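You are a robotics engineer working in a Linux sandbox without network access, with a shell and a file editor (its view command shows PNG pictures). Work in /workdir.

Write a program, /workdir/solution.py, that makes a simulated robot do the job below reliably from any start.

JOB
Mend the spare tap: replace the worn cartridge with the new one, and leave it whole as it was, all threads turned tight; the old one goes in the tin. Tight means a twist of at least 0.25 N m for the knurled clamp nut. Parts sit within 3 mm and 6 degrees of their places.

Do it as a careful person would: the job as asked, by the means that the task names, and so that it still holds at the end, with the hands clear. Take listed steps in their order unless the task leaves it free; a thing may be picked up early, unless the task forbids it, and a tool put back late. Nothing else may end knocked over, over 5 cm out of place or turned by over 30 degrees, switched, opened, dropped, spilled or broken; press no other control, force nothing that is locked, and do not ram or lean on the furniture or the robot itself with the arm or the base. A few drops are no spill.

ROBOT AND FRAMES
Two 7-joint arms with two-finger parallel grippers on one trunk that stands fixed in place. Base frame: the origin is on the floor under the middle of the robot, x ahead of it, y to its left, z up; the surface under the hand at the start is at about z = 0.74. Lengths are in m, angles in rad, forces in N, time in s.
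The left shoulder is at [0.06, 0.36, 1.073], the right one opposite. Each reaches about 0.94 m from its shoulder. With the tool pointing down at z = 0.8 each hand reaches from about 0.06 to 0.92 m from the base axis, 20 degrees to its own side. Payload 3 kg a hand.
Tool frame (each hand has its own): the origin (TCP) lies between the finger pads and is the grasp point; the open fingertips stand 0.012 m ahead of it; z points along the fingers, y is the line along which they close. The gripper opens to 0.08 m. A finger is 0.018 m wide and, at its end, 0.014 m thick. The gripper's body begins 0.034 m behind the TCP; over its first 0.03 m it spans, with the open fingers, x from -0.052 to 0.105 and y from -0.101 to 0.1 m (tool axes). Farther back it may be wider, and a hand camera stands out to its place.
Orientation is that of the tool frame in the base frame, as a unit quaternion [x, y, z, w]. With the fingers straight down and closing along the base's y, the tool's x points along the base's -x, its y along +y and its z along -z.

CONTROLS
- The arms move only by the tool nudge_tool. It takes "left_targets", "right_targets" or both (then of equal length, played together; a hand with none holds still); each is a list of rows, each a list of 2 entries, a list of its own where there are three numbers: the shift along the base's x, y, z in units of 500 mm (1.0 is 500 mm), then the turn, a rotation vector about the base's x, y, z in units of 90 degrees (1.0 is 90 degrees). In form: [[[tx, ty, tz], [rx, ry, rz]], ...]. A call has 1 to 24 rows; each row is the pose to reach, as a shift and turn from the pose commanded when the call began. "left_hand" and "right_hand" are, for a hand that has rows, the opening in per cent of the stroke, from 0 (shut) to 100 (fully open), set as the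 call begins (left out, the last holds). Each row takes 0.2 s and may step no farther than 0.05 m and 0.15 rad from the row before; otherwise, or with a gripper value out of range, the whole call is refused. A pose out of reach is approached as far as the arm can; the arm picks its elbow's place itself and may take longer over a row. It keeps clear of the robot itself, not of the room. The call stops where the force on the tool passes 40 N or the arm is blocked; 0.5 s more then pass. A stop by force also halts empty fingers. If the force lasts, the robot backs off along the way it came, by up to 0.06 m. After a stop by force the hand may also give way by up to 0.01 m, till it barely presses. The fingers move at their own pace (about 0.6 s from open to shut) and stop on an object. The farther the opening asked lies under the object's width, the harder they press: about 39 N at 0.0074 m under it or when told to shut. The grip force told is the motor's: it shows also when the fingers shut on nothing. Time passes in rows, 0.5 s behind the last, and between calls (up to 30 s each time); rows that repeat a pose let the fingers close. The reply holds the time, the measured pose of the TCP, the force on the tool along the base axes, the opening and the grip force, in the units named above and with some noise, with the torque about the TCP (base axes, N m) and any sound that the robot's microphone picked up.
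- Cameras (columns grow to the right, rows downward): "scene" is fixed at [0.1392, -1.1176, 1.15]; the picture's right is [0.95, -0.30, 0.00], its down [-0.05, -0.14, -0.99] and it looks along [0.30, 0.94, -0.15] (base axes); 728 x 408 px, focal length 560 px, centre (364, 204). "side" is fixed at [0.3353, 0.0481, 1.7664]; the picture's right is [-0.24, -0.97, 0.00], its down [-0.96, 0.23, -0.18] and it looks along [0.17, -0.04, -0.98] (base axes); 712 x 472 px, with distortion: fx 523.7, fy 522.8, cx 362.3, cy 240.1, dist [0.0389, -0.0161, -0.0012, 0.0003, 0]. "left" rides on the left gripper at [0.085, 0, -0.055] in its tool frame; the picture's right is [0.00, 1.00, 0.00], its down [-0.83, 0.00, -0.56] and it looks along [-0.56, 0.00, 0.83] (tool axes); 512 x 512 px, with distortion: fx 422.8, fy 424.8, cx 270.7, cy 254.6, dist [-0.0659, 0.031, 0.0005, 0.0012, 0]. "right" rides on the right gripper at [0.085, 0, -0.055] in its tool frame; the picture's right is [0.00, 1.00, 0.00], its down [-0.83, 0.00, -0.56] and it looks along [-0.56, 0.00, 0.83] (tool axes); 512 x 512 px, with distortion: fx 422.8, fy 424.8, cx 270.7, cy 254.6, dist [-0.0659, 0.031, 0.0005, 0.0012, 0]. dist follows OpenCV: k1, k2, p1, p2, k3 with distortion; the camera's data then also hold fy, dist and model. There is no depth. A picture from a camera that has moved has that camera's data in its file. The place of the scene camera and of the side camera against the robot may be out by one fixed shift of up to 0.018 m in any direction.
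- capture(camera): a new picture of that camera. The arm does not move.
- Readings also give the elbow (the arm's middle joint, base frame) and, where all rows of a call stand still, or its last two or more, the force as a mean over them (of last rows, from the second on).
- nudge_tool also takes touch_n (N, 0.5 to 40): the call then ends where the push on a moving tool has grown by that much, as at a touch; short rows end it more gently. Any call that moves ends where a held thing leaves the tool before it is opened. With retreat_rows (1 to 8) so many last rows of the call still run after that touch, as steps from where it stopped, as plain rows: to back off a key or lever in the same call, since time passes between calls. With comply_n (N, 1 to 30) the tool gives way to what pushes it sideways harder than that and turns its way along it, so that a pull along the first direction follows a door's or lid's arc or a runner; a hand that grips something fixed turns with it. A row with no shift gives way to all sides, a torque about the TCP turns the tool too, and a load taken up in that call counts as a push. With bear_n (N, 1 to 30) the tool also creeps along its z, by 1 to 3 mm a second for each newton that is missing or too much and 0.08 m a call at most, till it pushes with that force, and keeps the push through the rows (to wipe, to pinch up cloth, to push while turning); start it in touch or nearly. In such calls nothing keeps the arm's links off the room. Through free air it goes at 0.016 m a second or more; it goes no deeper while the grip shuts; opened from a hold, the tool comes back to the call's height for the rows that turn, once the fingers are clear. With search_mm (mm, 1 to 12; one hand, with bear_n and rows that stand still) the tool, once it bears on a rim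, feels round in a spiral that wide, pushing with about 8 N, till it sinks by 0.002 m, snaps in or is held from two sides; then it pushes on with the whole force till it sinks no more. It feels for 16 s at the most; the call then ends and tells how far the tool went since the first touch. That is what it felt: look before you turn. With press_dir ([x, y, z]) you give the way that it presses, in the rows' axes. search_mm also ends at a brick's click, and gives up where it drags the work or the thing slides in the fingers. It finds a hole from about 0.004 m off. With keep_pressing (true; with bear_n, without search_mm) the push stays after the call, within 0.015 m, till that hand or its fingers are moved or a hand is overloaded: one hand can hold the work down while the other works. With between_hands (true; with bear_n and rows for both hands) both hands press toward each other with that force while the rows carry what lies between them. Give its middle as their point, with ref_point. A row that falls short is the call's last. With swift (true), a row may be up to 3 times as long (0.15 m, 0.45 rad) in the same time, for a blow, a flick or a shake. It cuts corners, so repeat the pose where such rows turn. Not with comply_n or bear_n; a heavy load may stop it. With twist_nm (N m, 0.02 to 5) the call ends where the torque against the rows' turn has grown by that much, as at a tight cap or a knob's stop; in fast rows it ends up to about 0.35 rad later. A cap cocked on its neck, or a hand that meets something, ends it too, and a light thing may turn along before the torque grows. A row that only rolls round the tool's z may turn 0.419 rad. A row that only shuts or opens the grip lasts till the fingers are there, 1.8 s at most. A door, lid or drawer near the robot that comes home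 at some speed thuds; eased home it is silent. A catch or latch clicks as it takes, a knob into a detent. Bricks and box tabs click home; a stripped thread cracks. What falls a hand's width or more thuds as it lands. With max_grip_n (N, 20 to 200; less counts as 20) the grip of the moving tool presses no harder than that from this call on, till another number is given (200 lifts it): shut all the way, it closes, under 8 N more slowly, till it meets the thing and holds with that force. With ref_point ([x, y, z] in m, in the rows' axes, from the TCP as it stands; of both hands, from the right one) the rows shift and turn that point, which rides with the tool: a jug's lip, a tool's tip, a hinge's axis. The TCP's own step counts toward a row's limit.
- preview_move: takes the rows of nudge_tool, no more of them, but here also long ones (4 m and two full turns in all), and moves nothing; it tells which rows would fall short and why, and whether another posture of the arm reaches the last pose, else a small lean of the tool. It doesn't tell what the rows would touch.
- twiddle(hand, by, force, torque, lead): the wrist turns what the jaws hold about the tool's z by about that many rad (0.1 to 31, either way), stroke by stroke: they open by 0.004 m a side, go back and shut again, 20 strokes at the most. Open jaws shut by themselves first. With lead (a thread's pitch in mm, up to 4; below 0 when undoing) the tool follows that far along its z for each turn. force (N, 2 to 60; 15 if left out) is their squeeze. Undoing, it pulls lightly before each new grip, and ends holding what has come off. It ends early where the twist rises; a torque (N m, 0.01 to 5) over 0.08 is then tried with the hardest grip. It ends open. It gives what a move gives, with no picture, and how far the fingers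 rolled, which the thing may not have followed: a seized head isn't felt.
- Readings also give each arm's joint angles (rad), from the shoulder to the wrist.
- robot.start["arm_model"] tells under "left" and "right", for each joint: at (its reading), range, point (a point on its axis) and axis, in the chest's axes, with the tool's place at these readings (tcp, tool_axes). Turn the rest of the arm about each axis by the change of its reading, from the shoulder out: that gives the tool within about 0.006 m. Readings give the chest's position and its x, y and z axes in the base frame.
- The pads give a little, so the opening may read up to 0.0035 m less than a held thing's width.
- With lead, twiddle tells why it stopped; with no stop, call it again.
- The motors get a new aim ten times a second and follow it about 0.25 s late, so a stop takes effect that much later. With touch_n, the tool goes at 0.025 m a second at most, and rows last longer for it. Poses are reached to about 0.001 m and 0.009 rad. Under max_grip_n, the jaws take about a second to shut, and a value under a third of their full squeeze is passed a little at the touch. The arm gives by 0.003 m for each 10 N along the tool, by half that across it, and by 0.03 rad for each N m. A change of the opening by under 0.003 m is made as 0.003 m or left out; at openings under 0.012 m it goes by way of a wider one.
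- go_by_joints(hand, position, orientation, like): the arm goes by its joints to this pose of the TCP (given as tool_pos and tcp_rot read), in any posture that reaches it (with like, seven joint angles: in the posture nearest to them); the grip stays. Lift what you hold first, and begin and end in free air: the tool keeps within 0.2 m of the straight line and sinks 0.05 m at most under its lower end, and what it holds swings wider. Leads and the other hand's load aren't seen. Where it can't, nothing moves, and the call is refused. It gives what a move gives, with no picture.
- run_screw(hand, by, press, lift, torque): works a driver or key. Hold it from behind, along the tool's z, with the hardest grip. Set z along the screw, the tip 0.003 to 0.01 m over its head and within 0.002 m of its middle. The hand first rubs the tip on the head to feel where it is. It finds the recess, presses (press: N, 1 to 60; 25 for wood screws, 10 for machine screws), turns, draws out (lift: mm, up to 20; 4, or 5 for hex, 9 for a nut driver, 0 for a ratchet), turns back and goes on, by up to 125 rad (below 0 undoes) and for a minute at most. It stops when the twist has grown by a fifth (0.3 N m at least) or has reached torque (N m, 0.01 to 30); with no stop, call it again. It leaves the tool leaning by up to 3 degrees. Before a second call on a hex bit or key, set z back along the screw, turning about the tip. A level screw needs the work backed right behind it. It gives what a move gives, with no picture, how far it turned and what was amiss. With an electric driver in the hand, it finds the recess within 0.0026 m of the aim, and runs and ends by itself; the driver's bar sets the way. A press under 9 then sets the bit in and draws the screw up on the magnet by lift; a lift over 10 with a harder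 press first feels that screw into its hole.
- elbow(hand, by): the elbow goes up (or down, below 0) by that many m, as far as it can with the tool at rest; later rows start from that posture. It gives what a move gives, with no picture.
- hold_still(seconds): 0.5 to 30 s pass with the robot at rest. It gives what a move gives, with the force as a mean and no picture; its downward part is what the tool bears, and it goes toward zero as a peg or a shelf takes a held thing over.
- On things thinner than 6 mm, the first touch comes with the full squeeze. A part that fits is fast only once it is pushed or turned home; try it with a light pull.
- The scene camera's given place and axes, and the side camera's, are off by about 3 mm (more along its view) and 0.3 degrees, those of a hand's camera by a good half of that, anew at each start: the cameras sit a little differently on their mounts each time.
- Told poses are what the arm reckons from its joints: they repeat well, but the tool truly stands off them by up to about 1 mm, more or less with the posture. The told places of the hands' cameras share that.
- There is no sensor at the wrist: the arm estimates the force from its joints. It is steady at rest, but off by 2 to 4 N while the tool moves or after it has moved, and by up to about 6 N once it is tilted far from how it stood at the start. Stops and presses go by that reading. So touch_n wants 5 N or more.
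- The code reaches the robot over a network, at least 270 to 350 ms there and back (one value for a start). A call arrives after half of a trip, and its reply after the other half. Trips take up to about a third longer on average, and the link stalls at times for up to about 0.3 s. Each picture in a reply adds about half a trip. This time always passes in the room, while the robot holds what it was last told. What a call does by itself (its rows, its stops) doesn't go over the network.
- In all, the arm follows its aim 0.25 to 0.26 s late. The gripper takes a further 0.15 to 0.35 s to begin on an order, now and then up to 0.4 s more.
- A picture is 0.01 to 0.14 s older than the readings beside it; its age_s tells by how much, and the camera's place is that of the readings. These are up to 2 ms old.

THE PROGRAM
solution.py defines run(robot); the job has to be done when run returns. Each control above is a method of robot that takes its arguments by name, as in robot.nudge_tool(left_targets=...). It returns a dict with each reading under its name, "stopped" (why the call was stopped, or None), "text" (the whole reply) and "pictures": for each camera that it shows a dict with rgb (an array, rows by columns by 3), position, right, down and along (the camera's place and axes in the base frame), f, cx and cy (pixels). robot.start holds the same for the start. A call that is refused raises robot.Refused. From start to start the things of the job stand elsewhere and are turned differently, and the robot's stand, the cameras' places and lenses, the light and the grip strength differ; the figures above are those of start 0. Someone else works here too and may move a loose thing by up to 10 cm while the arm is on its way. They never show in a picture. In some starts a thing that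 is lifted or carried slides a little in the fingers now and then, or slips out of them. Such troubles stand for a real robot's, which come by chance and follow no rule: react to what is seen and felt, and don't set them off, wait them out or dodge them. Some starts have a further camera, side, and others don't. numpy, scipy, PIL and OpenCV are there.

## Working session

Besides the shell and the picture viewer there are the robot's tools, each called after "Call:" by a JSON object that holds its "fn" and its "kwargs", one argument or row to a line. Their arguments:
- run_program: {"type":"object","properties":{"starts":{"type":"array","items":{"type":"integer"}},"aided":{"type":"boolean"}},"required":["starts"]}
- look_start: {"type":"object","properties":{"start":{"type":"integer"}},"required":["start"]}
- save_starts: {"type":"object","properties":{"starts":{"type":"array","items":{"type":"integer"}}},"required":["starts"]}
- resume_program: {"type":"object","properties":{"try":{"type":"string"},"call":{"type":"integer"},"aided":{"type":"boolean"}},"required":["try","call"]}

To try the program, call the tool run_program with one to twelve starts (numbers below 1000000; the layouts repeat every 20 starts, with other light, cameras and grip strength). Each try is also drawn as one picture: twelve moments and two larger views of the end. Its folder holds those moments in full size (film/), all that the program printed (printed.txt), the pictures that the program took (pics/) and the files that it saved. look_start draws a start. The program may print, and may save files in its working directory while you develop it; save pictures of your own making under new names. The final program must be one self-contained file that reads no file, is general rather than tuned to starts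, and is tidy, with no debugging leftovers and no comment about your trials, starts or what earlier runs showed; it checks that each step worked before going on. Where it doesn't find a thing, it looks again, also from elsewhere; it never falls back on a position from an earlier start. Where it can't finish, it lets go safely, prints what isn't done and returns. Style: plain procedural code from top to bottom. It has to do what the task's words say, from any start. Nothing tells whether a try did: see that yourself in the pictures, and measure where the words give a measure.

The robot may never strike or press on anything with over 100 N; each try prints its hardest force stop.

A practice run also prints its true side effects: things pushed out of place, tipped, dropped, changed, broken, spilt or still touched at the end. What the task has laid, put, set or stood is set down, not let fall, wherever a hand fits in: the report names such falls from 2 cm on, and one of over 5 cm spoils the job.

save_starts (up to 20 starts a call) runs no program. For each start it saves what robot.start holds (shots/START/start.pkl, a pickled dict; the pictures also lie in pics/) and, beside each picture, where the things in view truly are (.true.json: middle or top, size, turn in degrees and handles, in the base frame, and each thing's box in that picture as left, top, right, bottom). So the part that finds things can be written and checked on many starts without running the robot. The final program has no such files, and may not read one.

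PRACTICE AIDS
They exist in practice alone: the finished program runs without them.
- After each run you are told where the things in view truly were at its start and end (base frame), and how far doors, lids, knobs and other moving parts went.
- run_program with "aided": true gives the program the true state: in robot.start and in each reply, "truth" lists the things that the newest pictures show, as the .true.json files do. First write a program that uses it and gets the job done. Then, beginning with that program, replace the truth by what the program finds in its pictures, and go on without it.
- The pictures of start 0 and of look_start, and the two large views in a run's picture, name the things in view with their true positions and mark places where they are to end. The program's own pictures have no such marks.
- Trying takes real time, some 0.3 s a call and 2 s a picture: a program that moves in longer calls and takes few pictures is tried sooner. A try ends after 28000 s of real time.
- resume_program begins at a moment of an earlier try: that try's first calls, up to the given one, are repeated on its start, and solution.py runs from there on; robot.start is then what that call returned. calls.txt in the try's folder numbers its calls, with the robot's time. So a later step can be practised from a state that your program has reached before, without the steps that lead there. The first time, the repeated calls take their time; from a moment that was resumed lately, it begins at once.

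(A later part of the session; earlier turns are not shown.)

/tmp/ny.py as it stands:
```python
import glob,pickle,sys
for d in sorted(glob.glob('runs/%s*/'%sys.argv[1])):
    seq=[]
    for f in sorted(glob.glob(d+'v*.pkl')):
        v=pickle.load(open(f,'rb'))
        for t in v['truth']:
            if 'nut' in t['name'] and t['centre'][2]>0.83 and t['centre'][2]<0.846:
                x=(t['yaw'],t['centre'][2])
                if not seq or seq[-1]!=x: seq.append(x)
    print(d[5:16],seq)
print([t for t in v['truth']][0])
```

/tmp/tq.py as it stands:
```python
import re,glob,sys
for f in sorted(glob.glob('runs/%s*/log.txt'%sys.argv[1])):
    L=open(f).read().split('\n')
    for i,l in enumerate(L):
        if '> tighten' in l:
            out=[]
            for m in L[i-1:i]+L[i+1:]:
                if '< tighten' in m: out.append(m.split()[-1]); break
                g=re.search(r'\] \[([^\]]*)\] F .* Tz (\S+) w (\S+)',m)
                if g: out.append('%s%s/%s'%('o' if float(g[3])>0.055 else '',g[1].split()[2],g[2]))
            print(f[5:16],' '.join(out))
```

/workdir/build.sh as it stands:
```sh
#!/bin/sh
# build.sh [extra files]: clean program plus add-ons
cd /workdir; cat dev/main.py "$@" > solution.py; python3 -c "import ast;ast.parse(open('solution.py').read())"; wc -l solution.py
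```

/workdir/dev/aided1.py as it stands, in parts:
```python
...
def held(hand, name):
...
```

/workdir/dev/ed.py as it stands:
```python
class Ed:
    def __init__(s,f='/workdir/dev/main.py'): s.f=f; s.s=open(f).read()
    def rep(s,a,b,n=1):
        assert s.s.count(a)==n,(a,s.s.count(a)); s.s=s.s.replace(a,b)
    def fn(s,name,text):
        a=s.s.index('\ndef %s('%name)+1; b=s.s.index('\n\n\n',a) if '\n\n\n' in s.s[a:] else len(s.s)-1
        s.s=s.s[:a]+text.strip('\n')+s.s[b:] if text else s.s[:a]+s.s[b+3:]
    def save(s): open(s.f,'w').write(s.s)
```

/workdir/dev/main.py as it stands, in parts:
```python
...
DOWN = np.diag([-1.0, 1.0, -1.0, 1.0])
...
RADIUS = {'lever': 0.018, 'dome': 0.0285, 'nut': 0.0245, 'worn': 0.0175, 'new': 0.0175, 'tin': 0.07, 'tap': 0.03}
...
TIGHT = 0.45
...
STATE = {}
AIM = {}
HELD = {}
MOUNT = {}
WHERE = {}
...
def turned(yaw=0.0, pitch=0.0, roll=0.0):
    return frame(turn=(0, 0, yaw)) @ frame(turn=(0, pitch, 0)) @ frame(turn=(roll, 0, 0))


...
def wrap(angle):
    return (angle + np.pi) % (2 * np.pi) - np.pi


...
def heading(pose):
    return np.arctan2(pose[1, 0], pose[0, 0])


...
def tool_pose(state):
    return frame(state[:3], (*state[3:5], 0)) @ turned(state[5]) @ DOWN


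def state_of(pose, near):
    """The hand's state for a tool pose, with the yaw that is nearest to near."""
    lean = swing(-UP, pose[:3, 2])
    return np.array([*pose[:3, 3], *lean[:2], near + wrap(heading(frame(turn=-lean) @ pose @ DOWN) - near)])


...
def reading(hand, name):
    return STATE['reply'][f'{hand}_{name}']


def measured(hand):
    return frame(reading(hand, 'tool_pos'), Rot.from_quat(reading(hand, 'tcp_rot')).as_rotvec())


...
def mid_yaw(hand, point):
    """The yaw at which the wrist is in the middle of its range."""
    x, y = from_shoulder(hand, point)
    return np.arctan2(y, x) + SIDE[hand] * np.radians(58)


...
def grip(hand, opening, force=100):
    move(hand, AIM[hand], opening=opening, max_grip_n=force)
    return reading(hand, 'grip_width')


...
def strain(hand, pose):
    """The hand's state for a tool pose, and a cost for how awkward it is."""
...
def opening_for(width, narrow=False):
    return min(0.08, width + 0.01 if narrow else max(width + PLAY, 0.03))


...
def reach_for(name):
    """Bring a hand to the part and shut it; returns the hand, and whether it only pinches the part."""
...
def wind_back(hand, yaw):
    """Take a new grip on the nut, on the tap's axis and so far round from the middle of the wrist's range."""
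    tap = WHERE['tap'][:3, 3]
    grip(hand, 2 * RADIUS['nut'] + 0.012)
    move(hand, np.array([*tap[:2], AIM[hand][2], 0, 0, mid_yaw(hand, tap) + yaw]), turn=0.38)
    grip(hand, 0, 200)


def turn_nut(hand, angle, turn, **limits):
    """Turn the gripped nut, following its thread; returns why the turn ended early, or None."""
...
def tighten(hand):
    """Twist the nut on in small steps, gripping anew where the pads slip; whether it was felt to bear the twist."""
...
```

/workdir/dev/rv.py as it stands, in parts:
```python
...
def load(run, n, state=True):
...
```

Call:
{"fn": "resume_program", "kwargs": {
  "try": "032_start43",
  "call": 420,
  "aided": true
}}

```text
start 43: the program ran to its end; ended at 1024 s after 206 calls; force stops 0; side effects: none; picture: runs/033_start43/film.png
truly, at the start (base frame, m): new cartridge middle [0.541, 0.124, 0.776], turned 71.0 degrees; dome cover middle [0.483, 0.0, 0.842], turned -90.0 degrees; spare tap lever middle [0.45, 0.0, 0.876], turned -90.0 degrees; scrap tray top [0.548, -0.135, 0.744], turned -90.0 degrees; filter housing middle [0.573, 0.29, 0.798], turned -90.0 degrees; filter housing middle [0.573, 0.38, 0.798], turned -90.0 degrees; swivel spout middle [0.43, 0.282, 0.825], turned -90.0 degrees; filter housing middle [0.573, 0.47, 0.798], turned -90.0 degrees; spout holder middle [0.448, 0.282, 0.751], turned -90.0 degrees; leaflet middle [0.767, 0.51, 0.873], turned -90.0 degrees; carbon cartridge middle [0.573, 0.587, 0.795], turned -90.0 degrees; filter base middle [0.453, 0.51, 0.763], turned -90.0 degrees; tin middle [0.548, -0.135, 0.753], turned -90.0 degrees; centring ring middle [0.333, 0.294, 0.746], turned -90.0 degrees; leaflet middle [0.792, -0.005, 0.873], turned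 -98.0 degrees; centring ring middle [0.333, 0.372, 0.746], turned -90.0 degrees
truly, at the end (base frame, m): new cartridge middle [0.483, 0.0, 0.841], turned 70.0 degrees; knurled clamp nut middle [0.483, 0.0, 0.839], turned -84.0 degrees; dome cover middle [0.351, -0.07, 0.759], turned 12.0 degrees; spare tap lever middle [0.389, 0.164, 0.753], turned -135.0 degrees; worn cartridge middle [0.546, -0.135, 0.78], turned -102.0 degrees; scrap tray top [0.548, -0.135, 0.744], turned -90.0 degrees; tin middle [0.548, -0.135, 0.753], turned -90.0 degrees; swivel spout middle [0.43, 0.282, 0.825], turned -90.0 degrees; leaflet middle [0.792, -0.005, 0.873], turned -98.0 degrees; spout holder middle [0.448, 0.282, 0.751], turned -90.0 degrees; filter housing middle [0.573, 0.29, 0.798], turned -90.0 degrees; centring ring middle [0.333, 0.294, 0.746], turned -90.0 degrees; brown pizza box left lid wing middle [0.529, -0.44, 0.741], turned to 0.0 degrees (shut 90.0, open 0.0); brown pizza box lid flap middle [0.635, -0.331, 0.741], turned to 0.0 degrees (shut 90.0, open 0.0); filter housing middle [0.573, 0.38, 0.798], turned -90.0 degrees; brown pizza box left back ear middle [0.519, -0.56, 0.741], turned to 0.0 degrees (shut 90.0, open 0.0)
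truly, parts that move: brown pizza box left lid wing turns from 90 (shut) to 0 (open) degrees: 0 at the start, 0 to 0 on the way, 0 at the end; brown pizza box left back ear turns from 90 (shut) to 0 (open) degrees: 0 at the start, 0 to 0 on the way, 0 at the end; brown pizza box lid turns from 90 (shut) to 0 (open) degrees: 0 at the start, 0 to 0 on the way, 0 at the end; brown pizza box lid flap turns from 90 (shut) to 0 (open) degrees: 0 at the start, 0 to 0 on the way, 0 at the end
grip 0.0 err 0.52 T 0.15 sd 0.06 nut [-81.0] 36.6
undo 2.9 err 0.58 T 0.25 sd 0.12 nut [-81.0] 35.7
undo 5.7 err 0.22 T 0.02 sd 0.12 nut [-81.0] 35.0
undo 8.6 err -0.05 T -0.08 sd 0.17 nut [-79.0] 35.3
undo 11.5 err -0.16 T 0.02 sd 0.15 nut [-76.0] 34.8
undo 14.3 err 0.22 T -0.02 sd 0.08 nut [-73.0] 34.5
undo 17.2 err -0.21 T 0.04 sd 0.13 nut [-70.0] 34.8
undo 20.1 err -0.06 T -0.02 sd 0.05 nut [-67.0] 35.0
undo 22.9 err -0.15 T -0.00 sd 0.06 nut [-64.0] 34.7
undo 25.8 err 0.17 T 0.01 sd 0.05 nut [-61.0] 34.7
undo 28.6 err 0.10 T 0.09 sd 0.01 nut [-58.0] 34.4
do 25.8 err 0.10 T -0.04 sd 0.03 nut [-61.0] 34.7
do 22.9 err 0.01 T 0.04 sd 0.05 nut [-64.0] 34.5
do 20.1 err 0.10 T 0.02 sd 0.06 nut [-67.0] 34.8
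do 17.2 err 0.12 T -0.00 sd 0.10 nut [-70.0] 34.9
do 14.3 err 0.14 T 0.11 sd 0.12 nut [-73.0] 35.0
do 11.5 err 0.33 T -0.08 sd 0.15 nut [-75.0] 34.5
do 8.6 err 0.36 T 0.02 sd 0.16 nut [-78.0] 34.8
do 5.7 err 0.71 T 0.13 sd 0.16 nut [-80.0] 34.6
do 2.9 err 0.74 T 0.32 sd 0.13 nut [-82.0] 35.3
do 0.0 err 0.52 T 0.26 sd 0.09 nut [-83.0] 36.1
do -2.9 err 0.70 T 0.36 sd 0.09 nut [-84.0] 36.9
do -5.7 err 0.47 T 0.32 sd 0.13 nut [-84.0] 36.6
do -8.6 err 0.40 T 0.17 sd 0.11 nut [-84.0] 37.1
do -11.5 err 0.15 T 0.11 sd 0.11 nut [-84.0] 37.1
do -14.3 err -0.13 T -0.13 sd 0.14 nut [-84.0] 37.0
do -17.2 err -0.32 T -0.17 sd 0.11 nut [-84.0] 35.3
open -17.2 err -0.42 T 0.05 sd 0.00 nut [-84.0] 0.2
```

```bash
cd /workdir; cat > dev/res.py <<'EOF'

import pickle, glob
def restore(robot, run):
    STATE.update(robot=robot, reply=robot.start, moved=[], snapped=False)
    fs = sorted(glob.glob('/workdir/runs/%s/v*.pkl' % run))
    d = [x for x in (pickle.load(open(f, 'rb')) for f in fs) if x['t'] <= robot.start['time_s'] + 0.1][-1]
    WHERE.update(d['WHERE']); HELD.update(d['HELD']); AIM.update(d['AIM']); MOUNT.update(d['MOUNT']); STATE.update(d['extra'])
    STATE['map'] = pickle.load(open('/workdir/runs/%s/map.pkl' % run, 'rb'))
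def nutyaw(r=None):
    r = r or STATE['reply']
    return [t['yaw'] for t in r.get('truth', []) if 'nut' in t['name']]
EOF
cat > /tmp/t2.py <<'EOF'
def run(robot):
    restore(robot, '032_start43')
    hand = reach_for('nut')[0]
    def st():
        return '%.0f:%.1f/%.2f/%s/%.1f' % (np.degrees(AIM[hand][5] - y0), np.degrees(state_of(measured(hand), AIM[hand][5])[5] - AIM[hand][5]), reading(hand, 'ft_torque')[2], '%d' % nutyaw()[0] if nutyaw() else '?', reading(hand, 'grip_width') * 1000)
    def steps(tag, a, n):
        out = []
        for i in range(n):
            turn_nut(hand, a, abs(a)); out.append(st())
        print(tag, ' '.join(out))
    wind_back(hand, 0); y0 = AIM[hand][5]
    steps('undo', 0.03, 10)
    steps('do', -0.03, 24)
    for i in range(3):
        wind_back(hand, 0); a = st()
        turn_nut(hand, -0.3, 0.1); b = st()
        grip(hand, 0.062); print('fast', a, b, st(), nutyaw(robot.capture(camera=hand)))
    wind_back(hand, 0)
    steps('undo', 0.03, 16)
    grip(hand, 0.062)
    r = robot.twiddle(hand=hand, by=1.0, force=40, torque=0.6, lead=1.5)
    print(r['text'][-700:], nutyaw(robot.capture(camera=hand)))
EOF
cat dev/main.py dev/res.py /tmp/t2.py > solution.py
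```

```text
(no output)
```

Call:
{"fn": "resume_program", "kwargs": {
  "try": "032_start43",
  "call": 420,
  "aided": true
}}

```text
start 43: the program ran to its end; ended at 873 s after 85 calls; force stops 0; side effects: none; picture: runs/034_start43/film.png
truly, at the start (base frame, m): new cartridge middle [0.541, 0.124, 0.776], turned 71.0 degrees; dome cover middle [0.483, 0.0, 0.842], turned -90.0 degrees; spare tap lever middle [0.45, 0.0, 0.876], turned -90.0 degrees; scrap tray top [0.548, -0.135, 0.744], turned -90.0 degrees; filter housing middle [0.573, 0.29, 0.798], turned -90.0 degrees; filter housing middle [0.573, 0.38, 0.798], turned -90.0 degrees; swivel spout middle [0.43, 0.282, 0.825], turned -90.0 degrees; filter housing middle [0.573, 0.47, 0.798], turned -90.0 degrees; spout holder middle [0.448, 0.282, 0.751], turned -90.0 degrees; leaflet middle [0.767, 0.51, 0.873], turned -90.0 degrees; carbon cartridge middle [0.573, 0.587, 0.795], turned -90.0 degrees; filter base middle [0.453, 0.51, 0.763], turned -90.0 degrees; tin middle [0.548, -0.135, 0.753], turned -90.0 degrees; centring ring middle [0.333, 0.294, 0.746], turned -90.0 degrees; leaflet middle [0.792, -0.005, 0.873], turned -98.0 degrees; centring ring middle [0.333, 0.372, 0.746], turned -90.0 degrees
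truly, at the end (base frame, m): new cartridge middle [0.483, 0.0, 0.841], turned 70.0 degrees; knurled clamp nut middle [0.483, 0.0, 0.839], turned -84.0 degrees; dome cover middle [0.351, -0.07, 0.759], turned 12.0 degrees; spare tap lever middle [0.389, 0.164, 0.753], turned -135.0 degrees; worn cartridge middle [0.546, -0.135, 0.78], turned -102.0 degrees; scrap tray top [0.548, -0.135, 0.744], turned -90.0 degrees; tin middle [0.548, -0.135, 0.753], turned -90.0 degrees; swivel spout middle [0.43, 0.282, 0.825], turned -90.0 degrees; spout holder middle [0.448, 0.282, 0.751], turned -90.0 degrees; leaflet middle [0.792, -0.005, 0.873], turned -98.0 degrees; filter housing middle [0.573, 0.29, 0.798], turned -90.0 degrees; centring ring middle [0.333, 0.294, 0.746], turned -90.0 degrees; brown pizza box left lid wing middle [0.529, -0.44, 0.741], turned to 0.0 degrees (shut 90.0, open 0.0); brown pizza box lid flap middle [0.635, -0.331, 0.741], turned to 0.0 degrees (shut 90.0, open 0.0); filter housing middle [0.573, 0.38, 0.798], turned -90.0 degrees; brown pizza box left back ear middle [0.519, -0.56, 0.741], turned to 0.0 degrees (shut 90.0, open 0.0)
truly, parts that move: brown pizza box left lid wing turns from 90 (shut) to 0 (open) degrees: 0 at the start, 0 to 0 on the way, 0 at the end; brown pizza box lid flap turns from 90 (shut) to 0 (open) degrees: 0 at the start, 0 to 0 on the way, 0 at the end; brown pizza box left back ear turns from 90 (shut) to 0 (open) degrees: 0 at the start, 0 to 0 on the way, 0 at the end
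undo 2:-0.2/-0.09/-81/48.6 3:-0.1/0.01/-81/48.6 5:0.2/-0.05/-81/48.3 7:-0.9/-0.36/-81/48.3 9:-0.9/-0.52/-79/48.3 10:-0.8/-0.37/-78/48.3 12:-0.6/-0.31/-76/48.3 14:-0.6/-0.19/-74/48.3 15:0.0/-0.19/-72/48.3 17:-0.0/-0.20/-70/48.3
do 15:0.5/0.18/-71/48.3 14:0.5/0.27/-73/48.3 12:0.3/0.30/-75/48.3 10:0.7/0.24/-76/48.3 9:0.8/0.42/-77/48.3 7:1.2/0.22/-79/48.3 5:1.3/0.60/-80/48.3 3:1.2/0.73/-81/48.3 2:1.4/0.55/-82/48.6 0:1.5/0.76/-82/48.6 -2:1.1/0.57/-82/49.0 -3:1.3/0.60/-82/49.0 -5:1.2/0.38/-82/49.0 -7:1.0/0.45/-82/49.0 -9:0.7/0.37/-83/49.0 -10:0.4/0.35/-83/49.0 -12:0.5/0.22/-83/49.0 -14:0.2/0.11/-83/48.6 -15:0.0/0.09/-83/48.6 -17:0.3/0.11/-83/48.3 -19:1.0/0.59/-83/48.3 -21:1.5/0.91/-83/48.3 -22:1.4/0.81/-84/48.3 -24:1.4/0.69/-84/48.6
fast 0:0.2/0.12/-84/48.6 -17:0.1/0.00/-84/48.6 -17:-0.2/-0.04/-84/61.6 [-84.0]
fast 0:0.3/0.16/-84/48.6 -17:0.2/0.10/-84/48.6 -17:-0.2/0.06/-84/61.6 [-84.0]
fast 0:0.4/0.14/-84/48.6 -17:0.4/0.10/-85/48.6 -17:0.1/0.01/-85/61.6 [-85.0]
undo 2:-0.1/-0.11/-85/48.3 3:-1.0/-0.54/-84/48.3 5:-1.6/-0.87/-84/48.3 7:-1.2/-0.73/-82/48.3 9:-0.9/-0.63/-81/48.3 10:-0.8/-0.13/-80/48.3 12:-0.6/-0.22/-78/48.6 14:-0.2/-0.20/-76/48.3 15:-0.3/-0.14/-74/48.3 17:-0.0/-0.03/-72/48.3 19:-0.1/-0.10/-70/48.3 21:-0.1/0.03/-68/48.3 22:0.0/-0.06/-66/48.3 24:0.2/-0.01/-64/48.3 26:0.0/0.15/-62/48.3 28:0.2/-0.05/-60/48.3
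03]
left_grip_width: 0.0731
left_grasp_force: 0.0
left_joint angles: [0.386, 0.398, 0.307, 2.201, -0.218, 0.569, -0.805]
left_elbow: [0.231, 0.263, 1.3339]
right_tool_pos: [0.3594, -0.3997, 1.0796]
right_tcp_rot: [0.0, 1.0, 0.001, 0.001]
right_force: [1.5, 0.3, -1.2]
right_mean force: [1.43, 0.27, -1.25]
right_ft_torque: [-0.1, 0.05, 0.03]
right_grip_width: 0.0185
right_grasp_force: 0.1
right_joint angles: [-0.208, -0.819, 0.066, 2.759, 0.054, 1.199, -0.183]
right_elbow: [-0.1089, -0.319, 1.349]
chest position: [0.0002, -0.0001, 1.0731]
chest axes: [[1.0, 0.0, 0.0], [0.0, 1.0, 0.0], [0.0, 0.0, 1.0]]
fingers rolled: 0.332
strokes: 2
stopped: the twist at the wrist rose to the torque asked for [-84.0]
```

```bash
cd /workdir; cat > /tmp/e1.py <<'EOF'
import sys; sys.path.insert(0, 'dev')
from ed import Ed
e = Ed()
e.fn('tighten', '''def tighten(hand):
    """Twist the nut on in small steps, gripping anew where the pads slip; whether it was twice felt to bear the twist."""
    borne = 0
    for _ in range(6):
        wind_back(hand, 0)
        twists, peak = [0], 0
        while len(twists) < 14 and peak < 1.6 * TIGHT:
            turn_nut(hand, -0.035, 0.035)
            twists.append(reading(hand, 'ft_torque')[2])
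            peak = max(peak, np.mean(twists[-2:]))
        grip(hand, opening_for(2 * RADIUS['nut']))
        borne += peak - reading(hand, 'ft_torque')[2] > TIGHT
        if borne == 2:
            return True
    return False
''')
e.rep("""    STATE['lever yaw'] = heading(WHERE['lever'])
""", """    STATE['yaw'] = {name: heading(WHERE[name]) for name in ('dome', 'lever')}
""")
e.rep("""    yaw = np.clip(AIM[hand][5], centre - 2, centre + 2)
    if name == 'lever':
        yaw = centre + wrap(STATE['lever yaw'] - heading(DOWN @ held['grip']) - centre)
""", """    yaw = fitting_yaw(hand, name, held['grip']) if name in STATE['yaw'] else AIM[hand][5]
    if name != 'lever':
        yaw = np.clip(yaw, centre - 2, centre + 2)
""")
e.rep("wrap(STATE['lever yaw'] - heading(pose))", "wrap(STATE['yaw']['lever'] - heading(pose))")
e.rep("wrap(heading(pose) - STATE['lever yaw'])", "wrap(heading(pose) - STATE['yaw']['lever'])")
e.rep('''def plan_grasp(name, tried):''', '''def fitting_yaw(hand, name, grip):
    """The hand's yaw at which the dome or the lever, so gripped, is turned as it was on the tap."""
    centre = mid_yaw(hand, WHERE['tap'][:3, 3])
    return centre + wrap(STATE['yaw'][name] - heading(DOWN @ grip) - centre)


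def plan_grasp(name, tried):''')
e.rep('''                state, awkward = strain(hand, tool)
                options.append((cost + awkward + 0.05''', '''                state, awkward = strain(hand, tool)
                if name == 'dome':
                    awkward += 0.6 * (abs(fitting_yaw(hand, name, np.linalg.inv(tool) @ WHERE[name]) - mid_yaw(hand, WHERE['tap'][:3, 3])) > 2)
                options.append((cost + awkward + 0.05''')
e.save()
EOF
python3 /tmp/e1.py; grep -n "lever yaw" dev/*.py | grep -v main_0 | head; python3 - <<'EOF'
import sys; sys.path.insert(0,'/workdir/dev')
from main import *
# heading of a part in hand when the hand's yaw is y
g=np.linalg.inv(tool_pose(np.array([0,0,0,0,0,0.7])))@turned(0.2)
print(heading(DOWN@g), heading(tool_pose(np.array([0,0,0,0,0,1.0]))@g))
EOF
```

```text
-0.49999999999999983 0.5000000000000001
```

```bash
cd /workdir
cp /tmp/ny.py /tmp/tq.py dev/; ./build.sh dev/dbg.py
```

```text
1572 solution.py
```

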